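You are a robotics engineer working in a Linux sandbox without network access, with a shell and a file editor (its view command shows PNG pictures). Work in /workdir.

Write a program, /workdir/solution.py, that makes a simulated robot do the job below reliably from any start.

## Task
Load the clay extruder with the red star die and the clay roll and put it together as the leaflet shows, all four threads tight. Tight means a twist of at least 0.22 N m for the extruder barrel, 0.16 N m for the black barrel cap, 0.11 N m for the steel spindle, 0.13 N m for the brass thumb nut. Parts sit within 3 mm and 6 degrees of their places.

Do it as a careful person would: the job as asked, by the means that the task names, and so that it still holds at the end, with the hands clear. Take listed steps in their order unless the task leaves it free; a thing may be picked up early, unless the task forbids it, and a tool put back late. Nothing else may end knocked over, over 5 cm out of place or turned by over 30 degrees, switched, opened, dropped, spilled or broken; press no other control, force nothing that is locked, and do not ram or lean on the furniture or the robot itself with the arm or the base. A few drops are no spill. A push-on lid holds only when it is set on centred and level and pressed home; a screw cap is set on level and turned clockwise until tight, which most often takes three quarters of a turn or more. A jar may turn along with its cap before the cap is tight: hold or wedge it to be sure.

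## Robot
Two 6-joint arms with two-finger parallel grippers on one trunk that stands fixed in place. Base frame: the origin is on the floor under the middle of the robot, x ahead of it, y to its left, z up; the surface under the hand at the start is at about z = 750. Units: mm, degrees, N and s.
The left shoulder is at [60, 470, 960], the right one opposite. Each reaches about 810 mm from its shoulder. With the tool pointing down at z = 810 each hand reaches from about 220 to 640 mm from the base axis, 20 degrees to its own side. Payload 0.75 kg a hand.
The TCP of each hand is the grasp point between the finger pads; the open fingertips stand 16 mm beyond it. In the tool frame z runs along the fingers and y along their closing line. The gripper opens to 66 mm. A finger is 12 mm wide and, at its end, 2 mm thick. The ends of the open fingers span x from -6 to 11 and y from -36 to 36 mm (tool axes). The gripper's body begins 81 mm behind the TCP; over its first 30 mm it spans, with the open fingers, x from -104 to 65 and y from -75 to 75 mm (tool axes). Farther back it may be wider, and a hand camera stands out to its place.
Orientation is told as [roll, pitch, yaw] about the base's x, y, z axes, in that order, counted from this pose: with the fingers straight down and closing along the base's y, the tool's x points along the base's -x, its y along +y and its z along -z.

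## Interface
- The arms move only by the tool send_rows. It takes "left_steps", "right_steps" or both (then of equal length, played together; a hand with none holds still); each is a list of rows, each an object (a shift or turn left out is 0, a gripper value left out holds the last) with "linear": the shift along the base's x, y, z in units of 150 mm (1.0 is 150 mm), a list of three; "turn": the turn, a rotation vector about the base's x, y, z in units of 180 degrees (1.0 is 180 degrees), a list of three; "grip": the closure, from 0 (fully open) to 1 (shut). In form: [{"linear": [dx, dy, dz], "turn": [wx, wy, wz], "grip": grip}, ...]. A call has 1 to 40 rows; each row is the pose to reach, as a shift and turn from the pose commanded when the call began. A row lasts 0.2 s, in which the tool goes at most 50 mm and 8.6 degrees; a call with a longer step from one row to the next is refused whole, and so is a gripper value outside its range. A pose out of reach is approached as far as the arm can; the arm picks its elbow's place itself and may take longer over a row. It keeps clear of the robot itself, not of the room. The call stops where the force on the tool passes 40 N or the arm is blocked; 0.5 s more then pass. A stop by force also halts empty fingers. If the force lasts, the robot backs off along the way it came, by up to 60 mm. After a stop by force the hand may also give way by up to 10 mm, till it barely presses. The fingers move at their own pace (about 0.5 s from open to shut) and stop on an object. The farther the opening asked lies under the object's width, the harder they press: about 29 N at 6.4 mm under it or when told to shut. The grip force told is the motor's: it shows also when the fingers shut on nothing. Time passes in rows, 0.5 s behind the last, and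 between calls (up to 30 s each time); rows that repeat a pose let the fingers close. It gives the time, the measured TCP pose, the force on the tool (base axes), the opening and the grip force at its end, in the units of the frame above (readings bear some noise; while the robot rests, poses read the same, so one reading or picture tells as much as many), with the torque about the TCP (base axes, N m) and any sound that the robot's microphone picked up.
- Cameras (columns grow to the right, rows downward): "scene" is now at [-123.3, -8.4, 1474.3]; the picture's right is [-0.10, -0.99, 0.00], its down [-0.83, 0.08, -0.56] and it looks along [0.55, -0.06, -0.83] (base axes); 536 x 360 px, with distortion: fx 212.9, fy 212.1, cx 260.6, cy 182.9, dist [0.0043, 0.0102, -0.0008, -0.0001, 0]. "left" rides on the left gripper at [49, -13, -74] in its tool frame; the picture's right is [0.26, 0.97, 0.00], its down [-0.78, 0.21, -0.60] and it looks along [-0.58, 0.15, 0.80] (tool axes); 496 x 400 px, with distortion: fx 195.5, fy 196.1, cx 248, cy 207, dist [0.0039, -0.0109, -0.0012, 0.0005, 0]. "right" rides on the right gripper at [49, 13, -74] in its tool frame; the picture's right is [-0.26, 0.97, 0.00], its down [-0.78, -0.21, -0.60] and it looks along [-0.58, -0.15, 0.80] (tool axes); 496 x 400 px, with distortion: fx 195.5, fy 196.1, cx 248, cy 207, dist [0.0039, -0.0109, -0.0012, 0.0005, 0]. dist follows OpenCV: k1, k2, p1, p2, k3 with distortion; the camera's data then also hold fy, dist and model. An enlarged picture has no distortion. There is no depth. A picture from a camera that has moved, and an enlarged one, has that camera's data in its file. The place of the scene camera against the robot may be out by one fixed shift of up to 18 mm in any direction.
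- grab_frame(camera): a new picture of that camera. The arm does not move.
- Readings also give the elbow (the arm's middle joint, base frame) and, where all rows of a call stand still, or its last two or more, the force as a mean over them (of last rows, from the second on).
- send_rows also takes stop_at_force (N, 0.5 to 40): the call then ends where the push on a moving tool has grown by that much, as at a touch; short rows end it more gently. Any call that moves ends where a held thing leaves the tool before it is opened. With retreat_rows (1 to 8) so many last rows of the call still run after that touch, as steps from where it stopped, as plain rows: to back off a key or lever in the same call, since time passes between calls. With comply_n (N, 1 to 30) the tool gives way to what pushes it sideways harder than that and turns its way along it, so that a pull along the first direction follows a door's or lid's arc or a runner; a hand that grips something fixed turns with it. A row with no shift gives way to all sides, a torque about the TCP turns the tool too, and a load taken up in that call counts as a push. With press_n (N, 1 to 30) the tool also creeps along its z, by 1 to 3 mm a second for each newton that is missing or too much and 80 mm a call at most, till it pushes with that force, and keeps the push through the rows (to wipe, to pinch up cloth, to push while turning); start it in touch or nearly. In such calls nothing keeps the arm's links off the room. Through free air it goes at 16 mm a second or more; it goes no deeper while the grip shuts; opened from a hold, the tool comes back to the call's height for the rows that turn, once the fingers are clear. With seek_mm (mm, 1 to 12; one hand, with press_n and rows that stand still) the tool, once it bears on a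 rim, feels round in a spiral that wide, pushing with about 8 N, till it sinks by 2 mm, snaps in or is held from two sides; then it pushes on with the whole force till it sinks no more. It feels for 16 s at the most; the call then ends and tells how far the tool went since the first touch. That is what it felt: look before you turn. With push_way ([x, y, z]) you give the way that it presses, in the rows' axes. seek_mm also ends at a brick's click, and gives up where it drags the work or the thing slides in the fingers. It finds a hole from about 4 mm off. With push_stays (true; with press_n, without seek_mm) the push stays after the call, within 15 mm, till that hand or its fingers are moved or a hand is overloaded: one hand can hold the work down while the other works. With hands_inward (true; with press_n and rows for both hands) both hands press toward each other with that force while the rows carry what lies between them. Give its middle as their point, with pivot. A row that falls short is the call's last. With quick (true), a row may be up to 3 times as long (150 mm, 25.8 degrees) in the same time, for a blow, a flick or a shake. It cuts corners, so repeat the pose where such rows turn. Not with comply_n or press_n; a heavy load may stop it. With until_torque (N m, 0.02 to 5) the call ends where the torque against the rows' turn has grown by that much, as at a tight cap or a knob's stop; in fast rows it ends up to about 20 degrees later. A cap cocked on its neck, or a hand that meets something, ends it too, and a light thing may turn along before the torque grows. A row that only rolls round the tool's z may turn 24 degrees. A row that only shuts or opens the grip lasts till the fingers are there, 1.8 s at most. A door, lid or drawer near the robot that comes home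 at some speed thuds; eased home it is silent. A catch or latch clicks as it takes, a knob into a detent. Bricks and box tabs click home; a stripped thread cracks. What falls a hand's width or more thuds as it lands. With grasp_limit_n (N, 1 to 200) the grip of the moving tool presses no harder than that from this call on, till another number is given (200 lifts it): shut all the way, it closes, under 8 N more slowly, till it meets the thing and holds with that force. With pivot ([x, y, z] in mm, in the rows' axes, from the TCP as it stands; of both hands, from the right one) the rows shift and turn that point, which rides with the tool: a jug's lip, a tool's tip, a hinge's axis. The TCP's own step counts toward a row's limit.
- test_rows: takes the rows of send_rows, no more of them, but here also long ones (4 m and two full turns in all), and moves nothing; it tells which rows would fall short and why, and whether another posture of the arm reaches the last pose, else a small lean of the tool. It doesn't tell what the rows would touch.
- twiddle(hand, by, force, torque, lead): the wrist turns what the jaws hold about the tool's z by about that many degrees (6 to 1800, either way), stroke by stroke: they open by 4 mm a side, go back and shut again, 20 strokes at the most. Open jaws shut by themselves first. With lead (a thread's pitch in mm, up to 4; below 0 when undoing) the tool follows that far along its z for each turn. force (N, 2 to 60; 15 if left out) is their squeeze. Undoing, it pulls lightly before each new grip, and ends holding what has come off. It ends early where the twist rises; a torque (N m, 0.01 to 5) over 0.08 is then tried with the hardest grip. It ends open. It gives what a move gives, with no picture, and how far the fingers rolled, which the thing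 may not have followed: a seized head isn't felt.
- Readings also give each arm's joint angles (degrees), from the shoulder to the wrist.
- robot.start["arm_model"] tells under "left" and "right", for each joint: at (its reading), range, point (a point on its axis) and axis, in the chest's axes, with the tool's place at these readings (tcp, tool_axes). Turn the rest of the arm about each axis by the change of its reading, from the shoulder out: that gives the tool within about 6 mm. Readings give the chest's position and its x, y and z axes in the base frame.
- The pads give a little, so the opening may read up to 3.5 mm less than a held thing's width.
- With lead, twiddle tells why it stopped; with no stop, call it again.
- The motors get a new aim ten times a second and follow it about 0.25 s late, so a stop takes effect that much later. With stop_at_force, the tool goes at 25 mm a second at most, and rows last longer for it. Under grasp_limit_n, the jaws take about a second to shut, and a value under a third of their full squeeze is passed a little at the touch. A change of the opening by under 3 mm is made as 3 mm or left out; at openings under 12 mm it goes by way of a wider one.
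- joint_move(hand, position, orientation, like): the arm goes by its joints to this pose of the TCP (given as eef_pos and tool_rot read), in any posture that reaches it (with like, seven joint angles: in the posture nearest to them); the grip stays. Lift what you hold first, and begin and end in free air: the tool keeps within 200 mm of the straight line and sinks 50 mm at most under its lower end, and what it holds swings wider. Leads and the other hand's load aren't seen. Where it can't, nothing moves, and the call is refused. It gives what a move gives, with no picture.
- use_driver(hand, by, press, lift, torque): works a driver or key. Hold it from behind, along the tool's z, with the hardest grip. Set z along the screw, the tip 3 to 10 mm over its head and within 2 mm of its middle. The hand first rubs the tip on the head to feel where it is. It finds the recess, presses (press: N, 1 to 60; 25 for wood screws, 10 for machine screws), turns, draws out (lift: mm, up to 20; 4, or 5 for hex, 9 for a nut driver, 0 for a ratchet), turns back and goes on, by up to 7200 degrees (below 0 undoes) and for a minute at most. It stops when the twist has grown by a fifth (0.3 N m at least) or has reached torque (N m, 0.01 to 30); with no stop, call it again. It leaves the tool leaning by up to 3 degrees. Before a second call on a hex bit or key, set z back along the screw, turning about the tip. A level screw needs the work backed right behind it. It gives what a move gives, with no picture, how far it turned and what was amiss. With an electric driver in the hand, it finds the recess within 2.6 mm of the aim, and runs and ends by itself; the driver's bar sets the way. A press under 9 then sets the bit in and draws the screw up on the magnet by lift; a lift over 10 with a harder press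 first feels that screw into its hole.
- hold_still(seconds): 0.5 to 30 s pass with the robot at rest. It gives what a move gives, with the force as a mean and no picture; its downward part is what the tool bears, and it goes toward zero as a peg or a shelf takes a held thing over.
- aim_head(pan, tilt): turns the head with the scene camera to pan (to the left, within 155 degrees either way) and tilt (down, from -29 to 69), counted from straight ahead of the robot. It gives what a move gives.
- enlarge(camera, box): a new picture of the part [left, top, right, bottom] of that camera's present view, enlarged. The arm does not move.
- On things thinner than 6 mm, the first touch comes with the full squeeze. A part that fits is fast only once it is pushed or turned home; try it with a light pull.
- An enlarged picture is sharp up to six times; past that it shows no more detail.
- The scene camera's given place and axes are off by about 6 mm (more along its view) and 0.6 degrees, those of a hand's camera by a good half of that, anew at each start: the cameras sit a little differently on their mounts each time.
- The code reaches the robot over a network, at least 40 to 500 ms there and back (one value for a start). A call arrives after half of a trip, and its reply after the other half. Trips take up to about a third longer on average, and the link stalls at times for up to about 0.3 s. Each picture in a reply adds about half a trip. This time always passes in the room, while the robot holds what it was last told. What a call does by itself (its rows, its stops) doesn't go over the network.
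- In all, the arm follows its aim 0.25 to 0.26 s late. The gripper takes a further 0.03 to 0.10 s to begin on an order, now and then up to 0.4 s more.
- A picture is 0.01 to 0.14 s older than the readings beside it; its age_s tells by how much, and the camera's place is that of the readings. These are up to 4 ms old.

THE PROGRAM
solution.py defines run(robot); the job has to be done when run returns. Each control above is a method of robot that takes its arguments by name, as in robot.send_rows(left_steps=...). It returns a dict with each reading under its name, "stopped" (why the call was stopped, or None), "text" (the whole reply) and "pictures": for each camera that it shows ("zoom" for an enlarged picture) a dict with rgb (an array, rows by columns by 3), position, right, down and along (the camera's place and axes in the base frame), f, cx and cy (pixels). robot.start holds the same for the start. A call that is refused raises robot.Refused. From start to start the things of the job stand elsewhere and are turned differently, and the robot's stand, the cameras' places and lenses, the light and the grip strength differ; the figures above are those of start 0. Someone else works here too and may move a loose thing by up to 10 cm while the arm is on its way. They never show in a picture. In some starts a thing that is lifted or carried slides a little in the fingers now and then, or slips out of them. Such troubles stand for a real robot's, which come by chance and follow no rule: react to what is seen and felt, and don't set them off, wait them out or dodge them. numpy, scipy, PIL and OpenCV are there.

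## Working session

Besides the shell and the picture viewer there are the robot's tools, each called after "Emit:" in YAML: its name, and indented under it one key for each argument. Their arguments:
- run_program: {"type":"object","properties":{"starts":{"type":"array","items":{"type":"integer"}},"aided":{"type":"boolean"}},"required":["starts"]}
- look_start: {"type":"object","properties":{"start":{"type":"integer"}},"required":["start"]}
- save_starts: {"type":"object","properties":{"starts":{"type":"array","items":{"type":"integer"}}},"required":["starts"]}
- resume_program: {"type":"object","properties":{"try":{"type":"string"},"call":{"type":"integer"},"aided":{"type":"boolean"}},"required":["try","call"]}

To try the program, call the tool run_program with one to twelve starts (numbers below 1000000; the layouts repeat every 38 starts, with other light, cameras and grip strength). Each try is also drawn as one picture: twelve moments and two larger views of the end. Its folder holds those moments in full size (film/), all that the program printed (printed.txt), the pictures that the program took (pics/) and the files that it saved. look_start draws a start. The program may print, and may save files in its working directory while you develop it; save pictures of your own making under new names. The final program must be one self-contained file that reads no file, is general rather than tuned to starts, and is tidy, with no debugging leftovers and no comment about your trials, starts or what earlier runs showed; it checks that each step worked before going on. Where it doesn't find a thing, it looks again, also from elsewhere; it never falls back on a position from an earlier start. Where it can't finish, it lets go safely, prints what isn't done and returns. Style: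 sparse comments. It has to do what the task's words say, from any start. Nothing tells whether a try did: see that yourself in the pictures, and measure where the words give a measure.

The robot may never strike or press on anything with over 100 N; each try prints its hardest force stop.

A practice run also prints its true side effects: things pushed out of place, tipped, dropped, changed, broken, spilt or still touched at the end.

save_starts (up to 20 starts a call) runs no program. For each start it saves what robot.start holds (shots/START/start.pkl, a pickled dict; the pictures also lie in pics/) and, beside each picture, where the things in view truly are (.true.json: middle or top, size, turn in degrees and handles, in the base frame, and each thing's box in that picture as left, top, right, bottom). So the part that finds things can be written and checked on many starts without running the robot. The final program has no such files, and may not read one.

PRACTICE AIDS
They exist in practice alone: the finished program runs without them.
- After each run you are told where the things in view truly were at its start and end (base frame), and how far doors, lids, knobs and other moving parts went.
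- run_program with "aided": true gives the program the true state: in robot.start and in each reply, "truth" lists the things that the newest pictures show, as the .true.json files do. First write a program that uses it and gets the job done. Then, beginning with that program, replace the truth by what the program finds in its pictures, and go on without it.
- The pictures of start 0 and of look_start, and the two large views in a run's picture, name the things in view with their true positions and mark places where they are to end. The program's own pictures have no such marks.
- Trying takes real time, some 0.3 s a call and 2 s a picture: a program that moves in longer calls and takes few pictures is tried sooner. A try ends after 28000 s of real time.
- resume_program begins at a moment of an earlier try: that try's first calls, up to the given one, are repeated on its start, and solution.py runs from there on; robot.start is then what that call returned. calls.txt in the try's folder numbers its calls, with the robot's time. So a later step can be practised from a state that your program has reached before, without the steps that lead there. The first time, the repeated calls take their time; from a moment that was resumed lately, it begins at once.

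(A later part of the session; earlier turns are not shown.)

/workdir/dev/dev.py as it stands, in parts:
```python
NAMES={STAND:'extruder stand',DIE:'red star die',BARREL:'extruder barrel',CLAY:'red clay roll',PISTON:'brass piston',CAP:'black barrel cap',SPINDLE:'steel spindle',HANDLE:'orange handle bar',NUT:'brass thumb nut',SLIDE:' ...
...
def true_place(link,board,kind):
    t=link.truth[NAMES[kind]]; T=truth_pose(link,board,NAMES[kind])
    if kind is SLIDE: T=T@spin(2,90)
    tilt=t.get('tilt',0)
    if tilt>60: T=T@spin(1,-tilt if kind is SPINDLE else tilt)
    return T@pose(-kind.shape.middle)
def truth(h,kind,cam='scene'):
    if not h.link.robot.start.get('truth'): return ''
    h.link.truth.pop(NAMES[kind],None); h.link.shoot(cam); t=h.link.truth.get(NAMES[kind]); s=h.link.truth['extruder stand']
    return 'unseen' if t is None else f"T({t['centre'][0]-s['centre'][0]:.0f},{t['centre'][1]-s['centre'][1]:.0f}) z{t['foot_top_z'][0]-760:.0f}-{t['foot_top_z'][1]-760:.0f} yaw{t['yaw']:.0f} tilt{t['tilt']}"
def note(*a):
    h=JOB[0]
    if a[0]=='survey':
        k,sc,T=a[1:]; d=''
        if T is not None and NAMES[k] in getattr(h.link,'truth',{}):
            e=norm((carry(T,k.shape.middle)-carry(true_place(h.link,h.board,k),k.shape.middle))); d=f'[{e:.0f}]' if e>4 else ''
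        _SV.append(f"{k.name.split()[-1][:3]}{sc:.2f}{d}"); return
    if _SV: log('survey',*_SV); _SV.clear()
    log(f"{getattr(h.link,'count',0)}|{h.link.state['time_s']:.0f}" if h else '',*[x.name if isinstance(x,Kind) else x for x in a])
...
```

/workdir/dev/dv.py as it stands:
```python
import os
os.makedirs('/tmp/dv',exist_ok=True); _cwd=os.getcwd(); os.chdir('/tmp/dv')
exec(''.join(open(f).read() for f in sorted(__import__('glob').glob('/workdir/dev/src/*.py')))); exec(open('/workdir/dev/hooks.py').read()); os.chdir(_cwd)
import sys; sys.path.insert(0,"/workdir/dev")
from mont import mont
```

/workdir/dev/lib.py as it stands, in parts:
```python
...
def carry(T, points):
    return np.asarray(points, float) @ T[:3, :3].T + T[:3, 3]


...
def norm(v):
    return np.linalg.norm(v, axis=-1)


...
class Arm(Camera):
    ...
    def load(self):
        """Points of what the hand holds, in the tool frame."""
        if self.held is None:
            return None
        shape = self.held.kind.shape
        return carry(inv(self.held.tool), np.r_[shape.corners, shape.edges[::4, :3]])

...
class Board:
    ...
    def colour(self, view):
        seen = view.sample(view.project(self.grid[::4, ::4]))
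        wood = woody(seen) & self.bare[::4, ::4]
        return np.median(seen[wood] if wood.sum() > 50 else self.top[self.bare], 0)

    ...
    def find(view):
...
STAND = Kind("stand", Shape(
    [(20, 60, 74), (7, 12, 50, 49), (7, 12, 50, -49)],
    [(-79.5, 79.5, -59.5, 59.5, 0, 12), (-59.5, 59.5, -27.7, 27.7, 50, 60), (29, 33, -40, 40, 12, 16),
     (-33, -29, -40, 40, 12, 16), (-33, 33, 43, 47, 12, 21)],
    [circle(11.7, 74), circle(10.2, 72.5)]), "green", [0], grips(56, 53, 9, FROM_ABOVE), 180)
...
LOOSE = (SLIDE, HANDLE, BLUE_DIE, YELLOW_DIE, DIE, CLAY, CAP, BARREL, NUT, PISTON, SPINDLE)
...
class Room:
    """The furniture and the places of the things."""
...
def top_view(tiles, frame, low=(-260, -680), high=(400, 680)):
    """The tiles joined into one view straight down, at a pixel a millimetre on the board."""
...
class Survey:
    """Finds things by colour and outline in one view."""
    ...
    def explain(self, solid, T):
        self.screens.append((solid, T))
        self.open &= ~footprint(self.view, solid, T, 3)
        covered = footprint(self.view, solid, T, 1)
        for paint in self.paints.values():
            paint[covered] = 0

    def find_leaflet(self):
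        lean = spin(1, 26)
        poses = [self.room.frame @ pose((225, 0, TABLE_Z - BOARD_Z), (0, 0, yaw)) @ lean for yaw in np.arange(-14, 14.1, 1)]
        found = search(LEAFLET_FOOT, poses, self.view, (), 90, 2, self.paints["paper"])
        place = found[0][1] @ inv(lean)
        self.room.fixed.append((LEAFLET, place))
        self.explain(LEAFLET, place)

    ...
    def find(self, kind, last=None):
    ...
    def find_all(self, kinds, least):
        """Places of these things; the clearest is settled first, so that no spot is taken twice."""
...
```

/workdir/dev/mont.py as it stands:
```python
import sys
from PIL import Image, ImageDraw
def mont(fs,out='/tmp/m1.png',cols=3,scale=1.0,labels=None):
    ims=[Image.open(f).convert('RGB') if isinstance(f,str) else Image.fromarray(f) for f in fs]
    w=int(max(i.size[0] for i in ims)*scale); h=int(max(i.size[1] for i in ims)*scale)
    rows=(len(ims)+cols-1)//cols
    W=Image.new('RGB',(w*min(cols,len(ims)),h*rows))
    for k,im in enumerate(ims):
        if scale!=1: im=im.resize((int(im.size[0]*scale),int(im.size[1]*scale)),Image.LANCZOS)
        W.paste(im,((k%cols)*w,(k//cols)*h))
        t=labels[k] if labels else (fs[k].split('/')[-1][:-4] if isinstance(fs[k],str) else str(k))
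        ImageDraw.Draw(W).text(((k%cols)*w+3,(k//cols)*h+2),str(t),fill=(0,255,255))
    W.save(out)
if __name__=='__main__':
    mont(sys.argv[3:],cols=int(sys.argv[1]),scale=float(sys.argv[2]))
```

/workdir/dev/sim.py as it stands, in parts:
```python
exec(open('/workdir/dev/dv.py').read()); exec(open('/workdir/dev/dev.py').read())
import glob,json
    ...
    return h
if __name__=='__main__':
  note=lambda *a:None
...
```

View /tmp/m1.png

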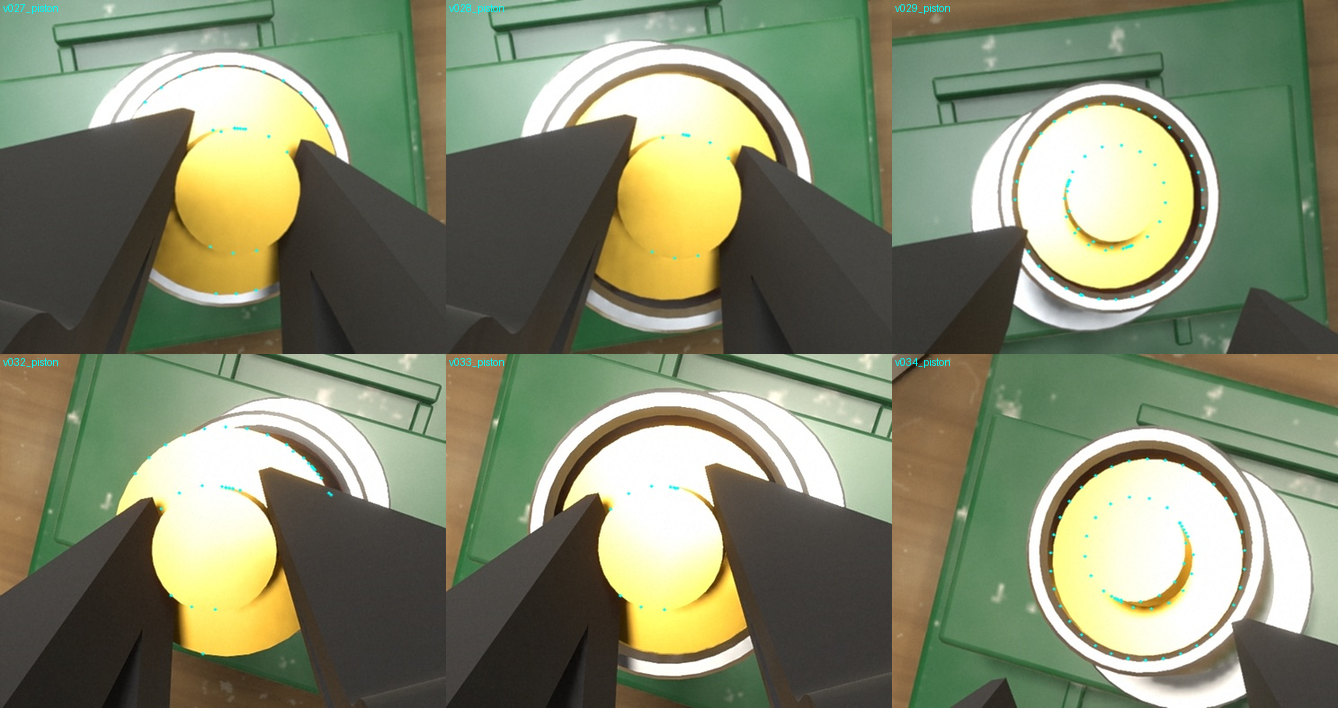

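```bash
cd /workdir/runs; f(){ grep -vE "settle|cal (left|right)|down 0|stroke |survey|look|SAVED|over |shut |placing" $1/log.txt | sed 's/ \+/ /g; s/\[ /[/g; s/ \]/]/g' | cut -c1-130 | tail -n ${2:-100}; }; f 033_start8 55; echo; f 033_start11 40
```

```text
630|1055 rest [1.49 -1.27 10.47] 0.44 T(2,-1) z222-235 yaw-87 tilt0
645|1076 down 1 [-1.53 0.31 17.06] [0.37 0.25 -3.15] [-16.2 6.5 -3.1]
648|1083 down 1 [0.19 1.37 10.57] [-0.1 -0.17 -2.85] [-16.3 9.2 0.2]
649|1088 down 2 [-0.53 1.98 9.86] [-0.2 -0.27 -3.82] [-19.2 9.4 0.9]
650|1092 down 3 [0.11 1.4 10.41] [-0.09 -0.18 -4.37] [-18.3 10.4 1.4]
651|1097 down 4 [0.34 1.28 10.58] [-0.08 -0.28 -5.31] [-15.1 7.7 1.1]
652|1102 down 5 [-0.08 1.64 10.17] [-0.08 -0.13 -5.85] [-19.2 9. -0.1]
653|1107 down 6 [0.89 1.26 10.52] [0.03 -0.17 -6.56] [-19.8 10.7 -0.4]
657|1109 rest [4.63 -4.05 9.85] 9.39 T(2,-1) z221-235 yaw-88 tilt1
676|1136 down 1 [-2.02 -1.89 19.26] [0.17 -0.06 -2.86] [11.9 -18. 0.9]
680|1145 down 1 [-2.14 -1.88 10.51] [-0.25 -0.15 -2.92] [8.1 -15.1 2.1]
681|1150 down 2 [-2.9 -1.19 9.53] [-0.09 -0.32 -3.7] [7.8 -13.5 3.]
682|1154 down 3 [-3.18 -0.5 7.85] [-0.04 -0. -3.92] [6.5 -12.8 3.]
684|1160 down 1 [-1.05 -0.11 7.88] [0.04 -0.22 -2.65] [5.2 -12.6 2.3]
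685|1165 down 2 [-0.35 -0.13 6.17] [-0.79 -0.13 -2.77] [10.3 -15.1 1.1]
687|1171 down 1 [0.53 0.1 6.38] [-1. -0.64 -2.07] [9.7 -14.9 1.4]
688|1176 down 2 [0.19 0.28 2.97] [-0.58 -0.07 -3.31] [11.7 -16.1 0.7]
690|1182 down 1 [0.51 0.53 3.37] [-0.93 -0.53 -2.63] [13.3 -16.8 -0.6]
691|1187 down 2 [-1.32 -0.57 1.52] [-0.72 -0.14 -2.69] [8.3 -13.9 1.6]
693|1193 down 1 [-0.33 0.07 1.35] [-0.91 -0.6 -2.39] [10. -14.8 0.7]
697|1195 rest [-0.25 3.7 7.22] 1.36 T(0,0) z213-225 yaw3 tilt0
698|1198 TROUBLE the handle bar does not go in
721|1222 plan handle bar 8.45 4.87 left -52 [-7.46 0. 18.24] None
757|1273 down 1 [-1.21 -0.65 1.14] [-0.04 0.19 -2.94] [12.6 -17.3 -1.2]
761|1275 rest [3.7 -4.49 1.17] 8.97 T(0,-1) z213-227 yaw8 tilt1
775|1295 down 1 [-0.97 0.06 22.74] [-0.21 -0.15 -2.79] [8.7 -13.5 2.1]
776|1300 down 2 [-1.01 0.23 22.59] [-0.08 -0.11 -3.83] [7.6 -14. 2.1]
777|1305 down 3 [-0.09 -2.17 23.79] [-0.15 -0.5 -4.81] [9.4 -14.7 0.7]
778|1310 down 4 [-0.42 -1.43 23.71] [0.05 -0.25 -5.67] [9.4 -13.8 1.6]
779|1314 down 5 [-2.15 1.36 18.5] [-0.04 0.44 -5.48] [5.4 -12.5 -0.4]
783|1323 down 1 [-1.28 0.66 9.87] [-0.12 0.06 -2.64] [5.5 -10.5 2.3]
784|1328 down 2 [-1.28 0.74 9.88] [-0.24 -0.24 -3.42] [6.8 -11.5 1.6]
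785|1332 down 3 [-1.33 0.66 9.79] [-0.23 -0.12 -4.03] [5.7 -10.6 1.2]
786|1337 down 4 [-1.25 0.64 9.76] [-0.29 -0.3 -5.02] [6.5 -10.7 1.]
787|1342 down 5 [-1.01 0.57 9.77] [-0.23 -0.17 -5.64] [6.6 -10.6 1.9]
788|1347 down 6 [-1.91 2.6 7.57] [-0.03 0.04 -5.7] [2.8 -8.3 1.4]
790|1353 down 1 [-1.16 1.24 7.26] [-0.07 -0.3 -2.42] [3.8 -9.2 1.9]
791|1358 down 2 [-1.1 1.17 7.12] [-0.2 -0.16 -3.28] [6.2 -11. 1.3]
792|1362 down 3 [-0.96 1.14 6.83] [-0.09 -0.35 -4.03] [5.5 -10.7 -0.1]
793|1367 down 4 [-0.8 1.03 6.7] [-0.37 -0.32 -4.76] [6.2 -11.5 1.3]
794|1372 down 5 [-0.69 -0.24 4.56] [-0.92 -0.19 -5.22] [9.9 -13.7 -0.1]
796|1378 down 1 [0.15 -0.05 4.67] [-1.05 0.06 -1.96] [6.6 -12.5 -0.8]
797|1383 down 2 [0.69 0.18 4.52] [-0.94 -0.11 -3.] [8. -13.5 -0.9]
798|1387 down 3 [0.32 0.45 0.53] [-0.8 0.11 -3.74] [12.3 -15.5 -2.9]
802|1390 rest [0.13 -0.01 0.24] 1.46 T(-1,0) z213-225 yaw-1 tilt0
811|1400 inspect 0.5 [16.85 1.24 7.33] 8.05 T(0,0) z213-225 yaw0 tilt0
811|1400 TROUBLE the handle bar is not seated
824|1409 plan handle bar 7.73 5.87 left -40 [-23.84 0. 19.41] None
835|1427 TROUBLE the fingers missed the handle bar
848|1435 plan handle bar 7.92 5.87 left -40 [-5.84 0. 19.41] None
852|1444 TROUBLE the handle bar is not where it was
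961|1505 TROUBLE the handle bar is nowhere to be seen
1070|1574 TROUBLE the handle bar is nowhere to be seen
1179|1644 TROUBLE the handle bar is nowhere to be seen
1193|1661 END T(1,-1) z66-84 yaw17 tilt0 T(0,0) z62-155 yaw96 tilt0 T(0,-1) z84-140 yaw43 tilt0 T(0,-1) z140-164 yaw-73 tilt0 T(0,

464|699 inspect 0.78 [-0.44 -0.04 1.02] 0.14 T(0,0) z148-188 yaw172 tilt0
464|699 strokes right 0 2.65 120 [20.31 11.71 100.51 -0.05 67.81 -60.34] [20.31 11.71 100.51 -0.05 67.81 59.66]
469|705 height 147.75 148.59 T(0,0) z148-188 yaw172 tilt0
492|802 height 142.91 143.0 T(0,0) z143-183 yaw-122 tilt0
501|804 plan spindle 4.07 2.96 right -90 [-8. 0. 45.5] None
535|850 rest [-0.06 0.09 0.26] 1.13 T(-1,0) z171-242 yaw-145 tilt0
542|859 inspect 0.64 [-0.12 -3.2 -0.03] 2.15 T(0,0) z170-242 yaw141 tilt0
542|859 strokes right 0 2.62 120 [20.41 8.95 94.39 -0.05 76.68 -60.12] [20.41 8.95 94.39 -0.05 76.68 59.88]
550|870 height 166.96 170.29 T(0,0) z170-242 yaw141 tilt0
576|995 height 161.1 164.6 T(0,0) z165-236 yaw-143 tilt0
587|999 plan handle bar 2.62 1.26 right 0 [-0. 0. 18.] None
623|1051 down 1 [2.24 1.1 0.39] [0.19 -0.64 -2.39] [-8.4 -3.5 1.1]
627|1053 rest [0.11 -0.04 1.43] 8.28 T(0,1) z207-235 yaw-146 tilt8
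649|1078 rest [2.87 -0.43 0.57] 3.62 T(0,0) z212-227 yaw-145 tilt3
655|1085 inspect 0.91 [0.42 0.38 -0.31] 1.28 T(0,1) z213-225 yaw-145 tilt0
664|1088 plan thumb nut 2.98 1.89 right 0 [-0. 0. 18.5] None
695|1128 rest [0.56 1.5 0.79] 0.79 T(0,0) z230-244 yaw-32 tilt0
702|1138 inspect 0.98 [0.73 1.22 0.66] 0.93 T(0,0) z230-243 yaw-107 tilt0
702|1138 strokes right 0 2.62 120 [20.31 7.71 90.94 -0.05 81.38 -60.24] [20.31 7.71 90.94 -0.05 81.38 59.76]
707|1144 height 230.86 230.62 T(0,0) z230-243 yaw-107 tilt0
785|1333 TROUBLE the thumb nut does not get tight
790|1340 strokes right 15 2.97 120 [26.88 13.9 83.48 -12.09 91.63 -53.06] [14.07 13.92 83.43 11.96 91.68 52.92]
795|1345 height 228.87 225.5 T(0,0) z226-239 yaw-176 tilt0
855|1453 TROUBLE the thumb nut does not get tight
860|1461 strokes right -15 3.04 120 [13.45 3.66 97.26 14.33 73.64 -70.51] [27.8 3.68 97.25 -14.45 73.68 70.66]
865|1466 height 225.48 225.5 T(0,0) z225-238 yaw39 tilt0
889|1500 height 225.47 225.5 T(0,0) z225-238 yaw-37 tilt0
898|1503 plan catch slide 6.52 4.22 right -40 [-51.84 0. 22.91] None
917|1531 TROUBLE no free way for the right arm
927|1546 TROUBLE no free way for the right arm
931|1552 TROUBLE no free way for the right arm
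935|1557 TROUBLE no free way for the right arm
939|1563 TROUBLE no free way for the right arm
952|1572 plan catch slide 7.36 4.77 right -40 [-51.84 0. 22.91] None
953|1578 TROUBLE no free way for the right arm
961|1578 plan catch slide 8.36 4.77 right -40 [-51.84 0. 22.91] None
962|1584 TROUBLE no free way for the right arm
970|1584 plan catch slide 9.36 4.77 right -40 [-51.84 0. 22.91] None
971|1589 TROUBLE no free way for the right arm
980|1589 END T(0,0) z66-84 yaw-147 tilt0 T(0,0) z62-155 yaw-146 tilt0 T(1,0) z84-140 yaw56 tilt0 T(0,-1) z140-164 yaw-90 tilt0 T(0
```

```bash
cd /workdir/runs; grep -E "stroke " 033_start2/log.txt | sed 's/ \+/ /g; s/\[ /[/g; s/ \]/]/g' | awk '{ $1=""; $2=""; print }' | cut -c1-80 | sed 's/T(0,0)//; s/tilt0//' | awk '{printf "%s |", $0; if (NR%3==0) print ""}'
```

```text
  914.81 51.1 0.2 0.0 [-0.92 0.92 0.15] |  794.81 51.1 0.16 0.0 [-0.42 0.61 -0.2] |  674.81 51.4 0.16 0.0 [-0.32 0.73 0.34] |
  554.81 51.1 0.18 0.02 [-0.82 0.53 0.02] |  434.81 50.9 0.16 -0.01 [-0.02 0.32 -0.15] |  314.81 51.6 0.14 -0.02 [-0.23 0.4 0.08] |
  194.81 50.9 0.17 0.01 [-0.63 0.6 -0.47] |  74.81 50.9 0.15 -0.01 [-1.53 0.64 -0.11] |  20.0 51.6 0.1 -0.06 [-0.91 -0.48 0.01] |
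  10.0 51.6 0.15 -0.01 [-1.01 -0.42 0.02] |  0.0 51.6 0.11 -0.05 [-1.07 -0.24 0.03] |  -10.0 51.6 0.13 -0.03 [-0.86 0.17 0.11] |
  -20.0 51.6 0.18 0.02 [-0.98 0.36 -0.02] |  -30.0 51.6 0.18 0.02 [-0.82 0.41 -0.29] |  -40.0 51.6 0.17 0.01 [-0.86 0.49 -0.31] |
  -50.0 51.1 0.28 0.12 [-0.42 -0.53 -0.38] |  -60.0 51.6 0.43 0.27 [-0.41 0.92 -0.65] |  -70.0 50.9 0.36 0.2 [-0.17 0.96 -0.66] |
  -80.0 51.1 0.22 0.06 [-0.2 0.54 -0.64] |  -90.0 50.9 0.57 0.41 [0.09 1.04 -0.64] |  -100.0 51.6 0.4 0.24 [-0.08 0.52 -1.25] |
  885.1 46.8 0.14 0.0 [-0.07 -0.05 0.57] |  765.1 46.8 0.2 0.0 [-0.58 0.14 -0.66] |  645.1 47.0 0.23 0.0 [-0.69 0.22 -0.5] |
  525.1 46.8 0.17 -0.03 [-0.28 0.12 0.55] |  405.1 46.8 0.22 0.04 [-0.5 0.1 -0.56] |  285.1 47.0 0.16 -0.04 [-0.79 0.42 0.39] |
  165.1 46.8 0.19 0.01 [0.2 -0.1 -0.41] |  45.1 46.8 0.19 0.0 [-0.49 0.42 0.33] |  20.0 47.0 0.27 0.08 [0.27 -0.98 -0.21] |
  10.0 47.0 0.27 0.08 [0.05 -0.94 -0.18] |  0.0 47.0 0.35 0.15 [-0.1 -0.85 0.1] |  -10.0 46.8 0.37 0.18 [-0.78 -1.14 -0.09] |
  -20.0 46.8 0.43 0.24 [0. -0.38 -0.18] |  -30.0 46.8 0.53 0.34 [-1.35 -0.7 -0.43] |  1244.98 28.8 0.18 0.0 [0.07 1.01 -0.52] |
  1124.98 29.3 0.23 0.0 [-1.36 1.34 -1.47] |  1004.98 29.0 0.19 0.0 [-1.06 1.12 -0.77] |  884.98 28.8 0.16 -0.03 [-1.15 1.2 -0.29] |
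  764.98 29.3 0.2 0.02 [-1.06 1.24 -0.27] |  644.98 28.8 0.17 -0.02 [-1.36 1.12 -0.39] |  524.98 28.8 0.18 -0.01 [-1.66 1.17 -0.02] |
  404.98 29.3 0.15 -0.03 [-1.16 1.44 -0.17] |  284.98 28.8 0.13 -0.05 [-1.26 1.4 0.1] |  164.98 28.8 0.14 -0.04 [-1.57 1.51 0.53] |
  44.98 29.3 0.19 0.02 [-1.16 1.5 0.19] |  20.0 28.8 0.21 0.03 [-0.17 -0.9 -0.79] |  10.0 28.8 0.26 0.08 [-0.28 -0.47 -0.72] |
  0.0 28.8 0.22 0.04 [-0.46 -0.76 -0.63] |  -10.0 28.8 0.23 0.05 [-0.4 -0.34 -0.61] |  -20.0 29.0 0.32 0.14 [-0.49 -0.24 -0.53] |
  -30.0 29.3 0.16 -0.02 [-1.06 0.03 -0.41] |  -40.0 29.0 0.22 0.04 [-2.48 0.16 -0.77] |  -50.0 28.8 0.29 0.1 [-1.58 0.52 -0.62] |
  -60.0 28.8 0.25 0.06 [-2.41 0.92 -0.68] |  -70.0 29.3 0.41 0.22 [-1.02 1.06 -0.92] |  922.87 25.9 0.13 0.0 [0.36 -0.73 0.58]  z230-243 yaw167  |
  832.87 25.9 0.16 0.0 [0.05 -0.76 -0.65]  z230-243 yaw77  |  742.87 25.9 0.14 0.0 [-0.25 -0.57 0.68]  z230-243 yaw-13  |  652.87 25.9 0.15 0.01 [0.35 -0.55 -0.13]  z229-242 yaw-103  |
  562.87 25.9 0.18 0.03 [0.45 -0.56 -0.38]  z229-242 yaw167  |  472.87 25.9 0.22 0.07 [0.54 -0.79 -0.43]  z229-242 yaw77  |  382.87 25.9 0.13 -0.02 [-0.26 -0.59 -0.1]  z229-242 yaw-14  |
  292.87 25.9 0.16 0.01 [-0.06 -0.6 0.46]  z228-241 yaw-104  |  202.87 25.9 0.12 -0.04 [-0.46 -0.49 -0.07]  z228-241 yaw166  |  112.87 25.9 0.18 0.03 [-0.06 -0.72 0.59]  z228-241 yaw76  |
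  22.87 25.9 0.16 0.01 [-0.47 -0.5 -0.26]  z228-241 yaw-14  |  12.87 25.9 0.18 0.02 [0.15 -0.96 -0.59]  z228-241 yaw-26  |  2.87 25.9 0.12 -0.04 [0.17 -1.03 -0.49] |
  -7.13 25.9 0.12 -0.04 [-0.13 -0.82 -0.53] |  -17.13 25.9 0.07 -0.08 [0.03 -0.76 -0.63] |  -27.13 25.9 0.1 -0.05 [0. -0.73 -0.53] |
  -37.13 25.9 0.14 -0.01 [-0.14 -0.58 -0.41] |  -47.13 25.9 0.17 0.03 [0.09 -0.45 -0.46] |  -57.13 25.9 0.17 0.02 [0.17 -0.63 -0.6] |
  -67.13 25.9 0.17 0.02 [0.33 -0.68 -0.32] |  -77.13 25.9 0.2 0.05 [0.06 -1.85 -0.91]  z227-240 yaw-116  |  -87.13 25.9 0.17 0.01 [-0.42 -1.45 -0.89] |
  -97.13 25.9 0.14 -0.02 [-0.51 -1.54 -0.63] |  -107.13 25.9 0.08 -0.08 [-0.69 -1.45 -0.75] |  -117.13 25.9 0.12 -0.04 [-0.81 -1.11 -0.63] |
  -127.13 25.9 0.11 -0.04 [-0.74 -0.97 -0.59] |  -137.13 25.9 0.12 -0.03 [-0.62 -0.54 -0.67] |  -147.13 25.9 0.14 0.0 [-0.64 -0.7 -0.68] |
  -157.13 25.9 0.17 0.03 [-0.67 -0.29 -0.43] |  -167.13 25.9 0.19 0.05 [0.5 -1.11 -0.54]  z227-240 yaw154  |  -177.13 25.9 0.18 0.03 [0.28 -0.94 -0.37] |
  -187.13 25.9 0.14 -0.01 [-0.01 -1.13 -0.21] |  -197.13 25.9 0.11 -0.04 [-0.09 -0.73 -0.13] |  -207.13 25.9 0.12 -0.02 [-0.1 -0.82 -0.13] |
  -217.13 25.9 0.13 -0.01 [-0.14 -0.65 -0.19] |  -227.13 25.9 0.2 0.06 [0.18 -0.52 -0.25] |  -237.13 25.9 0.15 0.01 [-0.24 -0.48 -0.17] |
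  -247.13 25.9 0.16 0.02 [-0.07 -0.6 -0.2] |  -257.13 25.9 0.17 0.02 [0.12 -0.83 0.06]  z227-240 yaw64  |  -267.13 25.9 0.17 0.02 [0.09 -1.05 -0.06] |
  -277.13 25.9 0.13 -0.02 [-0.25 -0.8 0.05] |  -287.13 25.9 0.08 -0.07 [0.02 -0.72 0.29] |  -297.13 25.9 0.11 -0.04 [-0.31 -0.92 0.16] |
  -307.13 25.9 0.1 -0.04 [-0.44 -0.75 0.22] |  -317.13 25.9 0.15 0.01 [-0.33 -0.62 0.24] |  -327.13 25.9 0.13 -0.01 [-0.04 -0.58 0.32] |
  -337.13 25.9 0.15 0.01 [-0.17 -0.39 0.17] |  -347.13 25.9 0.16 0.02 [-0.03 -1.26 -0.41]  z227-240 yaw-26  |  -357.13 25.9 0.15 0.0 [-0.13 -1.25 -0.49] |
  -367.13 25.9 0.13 -0.02 [-0.16 -1.09 -0.45] |  -377.13 25.9 0.11 -0.04 [-0.38 -0.95 -0.14] |  -387.13 25.9 0.1 -0.04 [-0.13 -0.8 -0.06] |
  -397.13 25.9 0.11 -0.03 [-0.35 -0.55 -0.2] |  -407.13 25.9 0.14 0.0 [-0.63 -0.63 -0.17] |  -417.13 25.9 0.18 0.04 [-0.23 -0.51 -0.2] |
  -427.13 25.9 0.13 -0.01 [-0.37 -0.41 -0.05] |  -437.13 25.9 0.16 0.02 [0.13 -0.55 -0.24]  z226-239 yaw-117  |  -447.13 25.9 0.14 0.0 [0.3 -0.87 -0.16] |
  -457.13 25.9 0.12 -0.02 [0.17 -0.43 0.05] |  -467.13 25.9 0.09 -0.05 [0.12 -0.45 -0.03] |  -477.13 25.9 0.1 -0.04 [0.11 -0.54 -0.03] |
  -487.13 25.9 0.16 0.02 [0.17 -0.77 0.01] |  -497.13 25.9 0.14 0.0 [-0.01 -0.47 -0.09] |  -507.13 25.9 0.15 0.01 [0.18 -0.63 -0.2] |
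  -10.0 25.9 0.12 -0.02 [0.27 -0.88 -0.04]  z226-239 yaw163  |  -20.0 25.9 0.13 -0.01 [0.15 -0.8 -0.02] |  -30.0 25.9 0.12 -0.02 [0.11 -0.82 0.02] |
  -40.0 25.9 0.1 -0.04 [-0.04 -0.78 0.03] |  -50.0 25.9 0.12 -0.02 [0.03 -0.78 0.06] |  -60.0 25.9 0.11 -0.03 [0.14 -0.7 0.11] |
  -70.0 25.9 0.14 0.0 [0.21 -0.7 -0.15] |  -80.0 25.7 0.16 0.02 [0.05 -1.45 -0.26]  z226-239 yaw95  |  -90.0 25.7 0.11 -0.03 [0.14 -1.17 -0.3] |
  -100.0 25.7 0.12 -0.02 [-0.19 -1. -0.36] |  -110.0 25.7 0.14 0.0 [-0.13 -1.28 -0.43] |  -120.0 25.7 0.17 0.03 [-0.47 -0.58 -0.35] |
  -130.0 25.7 0.15 0.01 [-0.67 -0.71 -0.39] |  -140.0 25.7 0.15 0.01 [-0.5 -0.5 -0.35] |  -150.0 25.9 0.15 0.01 [0.26 -0.77 -0.05]  z226-239 yaw26  |
  -160.0 25.9 0.1 -0.04 [0.15 -1. -0.03] |  -170.0 25.9 0.08 -0.06 [-0.18 -1.03 -0.17] |  -180.0 25.9 0.07 -0.07 [0.05 -0.66 -0.07] |
  -190.0 25.9 0.15 0.01 [-0.26 -0.8 0.16] |  -200.0 25.9 0.16 0.02 [-0.06 -0.4 -0.1] |  -210.0 25.9 0.17 0.03 [0.11 -0.69 0.05] |
  -220.0 25.7 0.18 0.04 [0.07 -1.47 -0.14]  z225-239 yaw-42  |  -230.0 25.7 0.18 0.04 [-0.24 -1.41 -0.2] |  -240.0 25.7 0.16 0.02 [-0.28 -1.32 -0.24] |
  -250.0 25.7 0.14 0.0 [-0.24 -0.97 -0.16] |  -260.0 25.7 0.13 -0.01 [-0.57 -0.77 -0.24] |  -270.0 25.7 0.14 0.0 [-0.27 -0.57 -0.27] |
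  -280.0 25.7 0.18 0.04 [-0.5 -0.29 -0.14] |  -290.0 25.9 0.15 0.01 [-0.03 -0.98 -0.16]  z225-238 yaw-112  |  -300.0 25.9 0.16 0.02 [0.04 -1.08 -0.43] |
  -310.0 25.9 0.17 0.03 [-0.08 -0.8 -0.24] |  -320.0 25.9 0.11 -0.03 [-0.14 -0.67 -0.36] |  -330.0 25.9 0.14 0.0 [-0.07 -0.77 -0.33] |
  -340.0 25.9 0.13 -0.01 [-0.06 -0.4 -0.38] |  -350.0 25.9 0.13 -0.01 [-0.3 -0.41 -0.53] |  -360.0 25.7 0.14 0.0 [0.37 -1.16 -0.53]  z225-238 yaw-180  |
  -370.0 25.7 0.07 -0.07 [-0.15 -1. -0.13] |  -380.0 25.7 0.15 0.01 [-0.08 -1.11 -0.25] |  -390.0 25.7 0.06 -0.08 [-0.04 -0.77 -0.27] |
  -400.0 25.7 0.17 0.03 [-0.07 -0.67 -0.34] |  -410.0 25.7 0.15 0.01 [-0.26 -0.9 -0.36] |  -420.0 25.7 0.17 0.03 [-0.2 -0.5 -0.54] |
  -430.0 26.2 0.2 0.06 [0.06 -0.97 0.34]  z225-238 yaw111  |  -440.0 26.2 0.11 -0.03 [0.14 -0.89 0.27] |  -450.0 26.2 0.13 -0.01 [0.01 -0.99 0.16] |
  -460.0 26.2 0.09 -0.05 [-0.03 -0.66 0.27] |  -470.0 26.2 0.14 0.0 [0.03 -0.45 0.47] |  -480.0 26.2 0.14 0.0 [0.04 -0.57 0.15] |
  -490.0 26.2 0.11 -0.03 [-0.19 -0.49 0.17] |  -500.0 25.9 0.17 0.03 [-0.13 -1.48 -0.46]  z225-238 yaw43  |  -510.0 25.9 0.11 -0.03 [0.06 -1.31 -0.21] |
  -10.0 25.9 0.15 0.01 [0.39 0.17 1.66]  z225-238 yaw23  |  -20.0 25.9 0.12 -0.02 [0.41 0.29 1.61] |  -30.0 25.9 0.13 -0.01 [0.15 0.39 1.58] |
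  -40.0 25.9 0.05 -0.09 [0.11 0.3 1.63] |  -50.0 25.9 0.13 -0.01 [-0.13 0.31 1.59] |  -60.0 25.9 0.23 0.09 [-0.17 0.35 1.6] |
  -70.0 25.9 0.35 0.21 [-0.25 0.28 1.65] |  -80.0 26.2 0.25 0.11 [-0.37 0.82 1.12] |
```

```bash
cd /workdir/runs; awk -F'|' '$1>=292 && $1<=330' 033_start2/log.txt | grep -v "^survey" | sed 's/ \+/ /g; s/\[ /[/g; s/ \]/]/g' | cut -c1-170; grep "cal right" 033_start2/log.txt | sed 's/ \+/ /g' | cut -c1-90 | tail -7; ls 033_start8 | grep -E "bar.jpg" | tr '\n' ' '; grep -E "look.*handle" 033_start8/log.txt | tail -8 | sed 's/ \+/ /g'
```

```text
292|422 plan piston 6.66 3.35 right 28 [6.2 0. 30.15] None
296|434 look v24 piston 0.67 [0. -4.2 -0.] [0.2 -0.3 -0.1]
298|436 settle [-0.42 -0.74 -1.53] [0.1 0. 1.35 -0.41 -2.06 0.62] [0.16 0.05 1.14 -0.45 -1.96 0.66] [0. 0. 0.01 0.01 -0.01 0.01]
300|438 settle [1.29 0.88 -1.02] [-0.07 0. 0.38 -0.17 -1.03 0.08] [-0.04 0.02 0.08 -0.3 -0.7 0.05] [-0.01 0. 0.07 0.03 -0.04 -0.]
301|440 shut 0.0 16.5
301|440 TROUBLE the fingers missed the piston
314|448 plan piston 7.4 3.35 right -28 [-4.13 0. 31.25] None
318|460 look v26 piston 0.78 [0.8 39.8 0.3] [5.1 0.2 -2.2]
321|463 look v27 piston 0.69 [-1.5 -42.3 -0.4] [-5.2 1.1 0.4]
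323|467 settle [2.34 0.51 -1.5] [-0.08 1.19 -0.38 -1.04 -0.61 0.74] [0.02 1.08 0.03 -1.1 -0.64 0.9] [-0.01 0. 0.06 0.02 -0.05 -0.]
324|468 settle [1.63 1.98 0.21] [0. 0. 0. -0.74 -0.7 0.68] [-0.02 0.02 -0.01 -0.63 -0.44 0.2] [-0.04 0.03 -0.07 0.04 -0.04 -0.05]
326|470 settle [1.42 1.41 -1.02] [-0.14 0.5 -0.6 0.39 0.2 -0.13] [-0.31 0.52 -0.8 1.14 0.63 -0.86] [-0.04 0.03 -0.07 0.01 -0.12 0.09]
327|471 shut 0.0 16.5
327|471 TROUBLE the fingers missed the piston
67|103 cal right [ 0.29 0.21 -0. 1.28 -1.63 0.86]
70|107 cal right [-0.1 -0.02 -0.08 -0.65 0.46 0.22]
73|111 cal right [ 0.05 -0. -0.02 -0.12 -0.4 0.04]
76|116 cal right [ 0.2 -0.15 0.02 -0.36 -0.51 -0.59]
79|123 cal right [-0.01 0.03 0.01 0.57 0.03 -0.38]
82|127 cal right [-0.24 0.49 -0.18 1.17 1.23 2.91]
85|130 cal right [-0.05 -0.16 -0.05 -0.96 0.17 -0.26]
v050_bar.jpg v051_bar.jpg v052_bar.jpg v054_bar.jpg v056_bar.jpg v057_bar.jpg v058_bar.jpg v060_bar.jpg v061_bar.jpg v063_bar.jpg v064_bar.jpg v066_bar.jpg v067_bar.jpg v069_bar.jpg v070_bar.jpg v071_bar.jpg v073_bar.jpg v074_bar.jpg v076_bar.jpg v077_bar.jpg v079_bar.jpg v080_bar.jpg v081_bar.jpg v082_bar.jpg v084_bar.jpg v086_bar.jpg 748|1258 look v76 handle bar 0.73 [ 1. -3.3 1.2] [ 1.1 -0.4 -0.2]
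760|1275 look v77 handle bar 0.63 [-1.1 8.7 0.5] [-2.9 4.2 0.1]
769|1284 look v79 handle bar 0.69 [ 1.1 -0.4 0. ] [-0. 0.1 0.8]
801|1390 look v80 handle bar 0.66 [-0.5 0.2 0.2] [-0.1 -0.2 -0.3]
807|1397 look v81 handle bar 0.43 [-0.4 0. 0.3] [-8.2 -4. 12.7]
810|1400 look v82 handle bar 0.5 [ 0.9 8. -0.1] [-16. 0.8 7.3]
828|1418 look v84 handle bar 0.59 [-1.3 -0.1 6. ] [-2.8 -4.1 0.2]
852|1444 look v86 handle bar 0.37 [-0. 0.7 9.7] [-12.8 -6.2 -0.8]
```

```bash
cd /workdir/runs; python3 ../dev/mont.py 4 0.68 033_start2/v02[467]_*.jpg 033_start8/v0{54,56,57,58,77,80,81,82,84}_*.jpg | tail -1
```

```text
(no output)
```

View /tmp/m1.png

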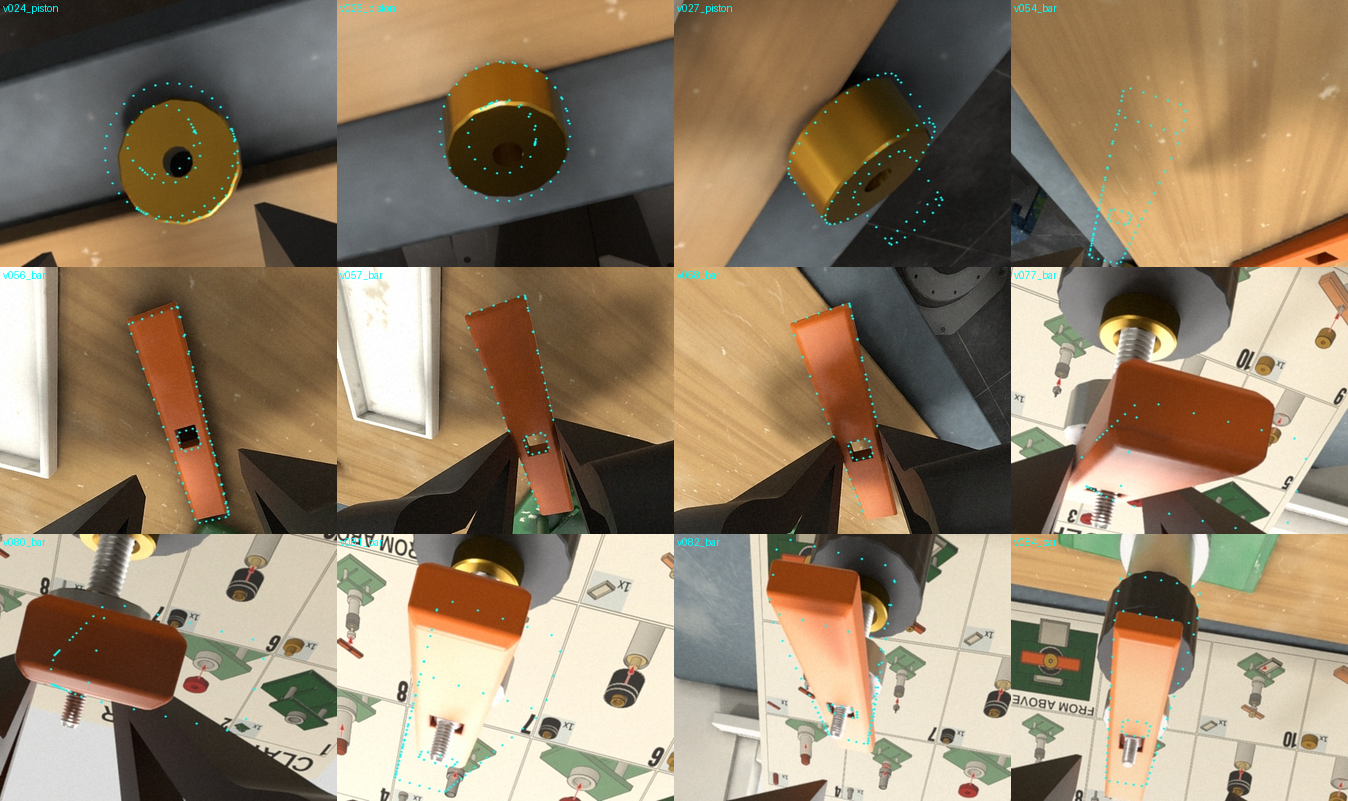

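```bash
cd /workdir/runs; grep "^survey" 033_start2/log.txt | head -9 | cut -c1-140; for s in 0 1 6 8 11; do grep "^survey" 033_start$s/log.txt | grep "\[" | head -3| cut -c1-140; done; python3 ../dev/mont.py 1 1.0 033_start2/v023_survey.jpg
```

```text
survey sta0.88 die0.98 rol0.96 die0.96 die0.93 bar0.91 pis0.82[289] sli0.75 bar0.73 cap0.69 nut0.69[288] spi0.41[494]
survey sta0.85 die1.00 die0.98 rol0.96 die0.93 bar0.91 pis0.78[289] sli0.74 nut0.74[288] cap0.70 bar0.65 spi0.41[494]
survey sta0.77 die0.98 rol0.96 die0.94 bar0.92 pis0.81[289] sli0.74 nut0.73[288] cap0.72 bar0.69 spi0.50[488]
survey sta0.75 die0.98 rol0.96 die0.94 spi0.83 pis0.76[289] sli0.73 cap0.72[13] nut0.71[288] bar0.69
survey sta0.67 die0.98 die0.94 spi0.81 sli0.77 pis0.73[289] cap0.73 nut0.71[288] bar0.68
survey sta0.71 die0.98 die0.93 spi0.82 pis0.79[289] sli0.76 nut0.71[288] bar0.71 cap0.71
survey sta0.68 die0.98 die0.95 nut0.91 spi0.81 pis0.79 sli0.74 cap0.72 bar0.68
survey sta0.69 die0.98 die0.94 nut0.91 spi0.81 sli0.73 cap0.72 bar0.67
survey sta0.70 die0.98 die0.94 nut0.90 spi0.82 sli0.75 bar0.70
survey sta0.84 die0.98 nut0.98 rol0.96 die0.96 die0.93[4] sli0.91 bar0.84 bar0.82 cap0.81 pis0.79 spi0.70
survey sta0.71 die0.96 die0.96 sli0.92 nut0.87 cap0.87 bar0.85 spi0.82 pis0.47[387]
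survey sta0.70 die0.96 die0.96 sli0.91 nut0.88 cap0.86 bar0.86 spi0.77 pis0.48[575]
survey sta0.72 die0.98 die0.96 nut0.92 sli0.89 bar0.86 cap0.83 spi0.80 pis0.52[573]
survey sta0.50 die0.96 nut0.87 die0.84 sli0.72 bar0.54[5]
survey sta0.79 die1.00 nut1.00 die0.98 rol0.96 die0.93 pis0.83 bar0.77 cap0.77 bar0.71 sli0.56 spi0.37[406]
survey sta0.63[4] nut1.00 die0.98 die0.96 bar0.83 sli0.63
```

View /tmp/m1.png

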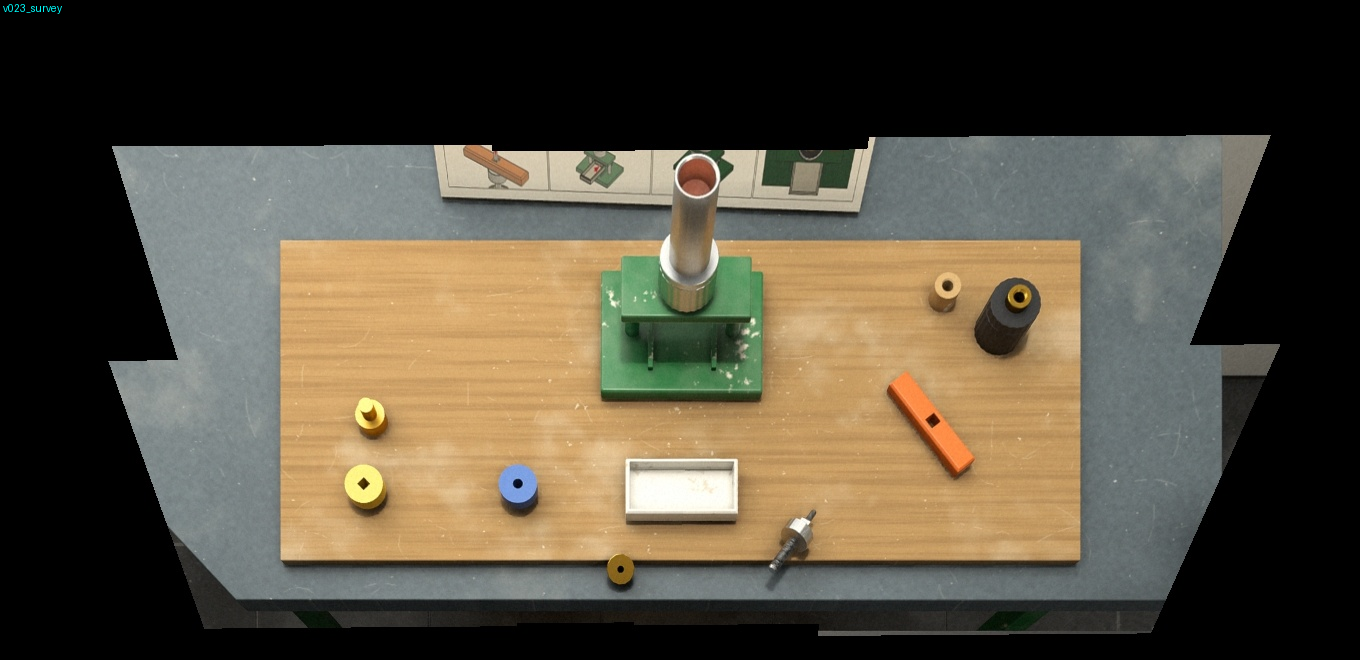

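```bash
cd /workdir/runs; ls -d 012* | tr '\n' ' '; ls */s0*.pkl | cut -d/ -f1 | sort | uniq -c; cat ../dev/ds.py | head -30; ls 012_start0 2>/dev/null; du -sh /workdir/runs; df -h /workdir | tail -1
```

```text
012_start0 012_start1 012_start11 012_start13 012_start16 012_start18 012_start2 012_start3 012_start4 012_start7 012_start8 012_start9       3 029_start6
      7 030_start6
      8 031_start11
      3 031_start2
      6 031_start6
      5 032_start1
      6 032_start2
      9 032_start6
      6 032_start8
     17 033_start0
      7 033_start1
     16 033_start11
     19 033_start2
     23 033_start6
     27 033_start8
exec(open('/workdir/dev/dv.py').read())
exec(open('/workdir/dev/exp.py').read())
import glob
def datasets():
    for f in sorted(glob.glob('/workdir/runs/012_start*/tiles.pkl'),key=lambda f:int(f.split('start')[1].split('/')[0])):
        s=int(f.split('start')[1].split('/')[0]); st=load(f); import json
        for g in glob.glob(f'/workdir/shots/{s}/pics/*.true.json'):
            T=json.load(open(g))
            for t in (T if isinstance(T,list) else T['things']): st[0].truth.setdefault(t['name'],t)
        yield (s,)+st
def stitched(tiles,frame,low=(-260,-520),high=(330,520)):
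    eye=carry(inv(frame),tiles[0].eye); R=frame[:3,:3]
    v=View({'rgb':np.zeros((high[0]-low[0],high[1]-low[1],3),np.uint8),'f':eye[2],'cx':high[1]-eye[1],'cy':high[0]-eye[0],'position':tiles[0].eye,'right':-R[:,1],'down':-R[:,0],'along':-R[:,2]})
    y,x=np.meshgrid(high[1]-np.arange(v.size[0]),high[0]-np.arange(v.size[1])); g=carry(frame,np.stack([x,y,0*x],-1)); best=np.zeros(x.shape)
    for t in tiles:
        uv=t.project(g); b=t.margin(uv)>best; v.rgb[b]=t.sample(uv)[b]; best[b]=t.margin(uv)[b]
    return v
calls.txt
film
film.png
log.txt
pics
printed.txt
solution.py
tiles.pkl
3.5G	/workdir/runs
/dev/vda        252G  4.9G   77G   6% /
```

```bash
cd /workdir/dev; cat > bench.py <<'EOF'
exec(open('/workdir/dev/dv.py').read()); exec(open('/workdir/dev/dev.py').read())
import glob,json
note=lambda *a:None
def cases(which='*'):
    """(name, view, wood, room, built, true places)"""
    for f in sorted(glob.glob('/workdir/runs/012_start*/tiles.pkl')):
        name=f.split('/')[3]
        if which not in('*','first') and which not in name: continue
        s=int(f.split('start')[1].split('/')[0]); st=load(f); link=st[0]; board=[x for x in st if isinstance(x,Board)][0]
        for g in glob.glob(f'/workdir/shots/{s}/pics/*.true.json'):
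            T=json.load(open(g))
            for t in (T if isinstance(T,list) else T['things']): link.truth.setdefault(t['name'],t)
        view=top_view(board.tiles,board.frame)
        yield name,view,board.colour(view),Room(board.frame,()),[],{k:true_place(link,board,k) for k in NAMES if NAMES[k] in link.truth}
    for f in sorted(glob.glob('/workdir/runs/0[3-9]*/s0*.pkl')+glob.glob('/workdir/runs/[1-9]*/s0*.pkl')):
        name=f[14:-4]
        if which=='first' and not name.endswith('s000') or which not in('*','first') and which not in name: continue
        try: d,wood,frame,fixed,places,built,truth_=load(f)
        except Exception as e: continue
        view=object.__new__(View); view.__dict__.update(d); room=Room(frame,()); room.fixed=fixed; room.places=places
        link=type('L',(),{'truth':truth_}); board=type('B',(),{'frame':frame})
        if truth_: yield name,view,wood,room,built,{k:true_place(link,board,k) for k in NAMES if NAMES[k] in truth_}
def run_case(view,wood,room,built,true):
    sv=Survey(room,view,wood); out={}
    if not built:
        sv.find_leaflet(); sc,T=sv.find(STAND)[:2]; out[STAND]=(sc,T); sv.explain(STAND.shape,T)
    for k in built: sv.explain(k.shape,room.places[k])
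    room.places={}
    scores={}
    global note
    note=lambda tag,k,sc,T:scores.__setitem__(k,sc)
    for k,T in sv.find_all([k for k in LOOSE if k not in built],0.3).items(): out[k]=(scores[k],T)
    return sv,out
if __name__=='__main__':
  for n,(name,view,wood,room,built,true) in enumerate(cases(sys.argv[1])):
    if len(sys.argv)>2 and n%2!=int(sys.argv[2]): continue
    t0=time.time(); sv,out=run_case(view,wood,room,built,true); o=[]
    for k in [STAND]*(not built)+[k for k in LOOSE if k not in built]:
        nm=k.name.split()[-1][:3] if 'die' not in k.name else k.name[:3]
        if k not in out: o.append(nm+'MISS'); continue
        sc,T=out[k]; e=norm(carry(T,k.shape.middle)-carry(true[k],k.shape.middle)) if k in true else 0
        if e>4 or sc<0.7: o.append(f"{nm}{sc:.2f}"+(f"[{e:.0f}]" if e>4 else ''))
    print(name,*o,f"{time.time()-t0:.0f}s",flush=True)
EOF
(python3 bench.py first 0 > /tmp/b0.txt 2>&1 &  python3 bench.py first 1 > /tmp/b1.txt 2>&1; wait); cat /tmp/b0.txt /tmp/b1.txt | sort
```

```text
                                              ~~~~~~~~~^^^^^^^^^^^^^^^^^^^^
                                              ~~~~~~~~~^^^^^^^^^^^^^^^^^^^^
                    ~~~~~~~~~~~~^^^^^^
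                    ~~~~~~~~~~~~^^^^^^
    for n,(name,view,wood,room,built,true) in enumerate(cases(sys.argv[1])):
    for n,(name,view,wood,room,built,true) in enumerate(cases(sys.argv[1])):
    yield name,view,board.colour(view),Room(board.frame,()),[],{k:true_place(link,board,k) for k in NAMES if NAMES[k] in link.truth}
    yield name,view,board.colour(view),Room(board.frame,()),[],{k:true_place(link,board,k) for k in NAMES if NAMES[k] in link.truth}
  File "/workdir/dev/bench.py", line 14, in cases
  File "/workdir/dev/bench.py", line 14, in cases
  File "/workdir/dev/bench.py", line 35, in <module>
  File "/workdir/dev/bench.py", line 35, in <module>
Traceback (most recent call last):
Traceback (most recent call last):
TypeError: 'numpy.ndarray' object is not callable
TypeError: 'numpy.ndarray' object is not callable
```

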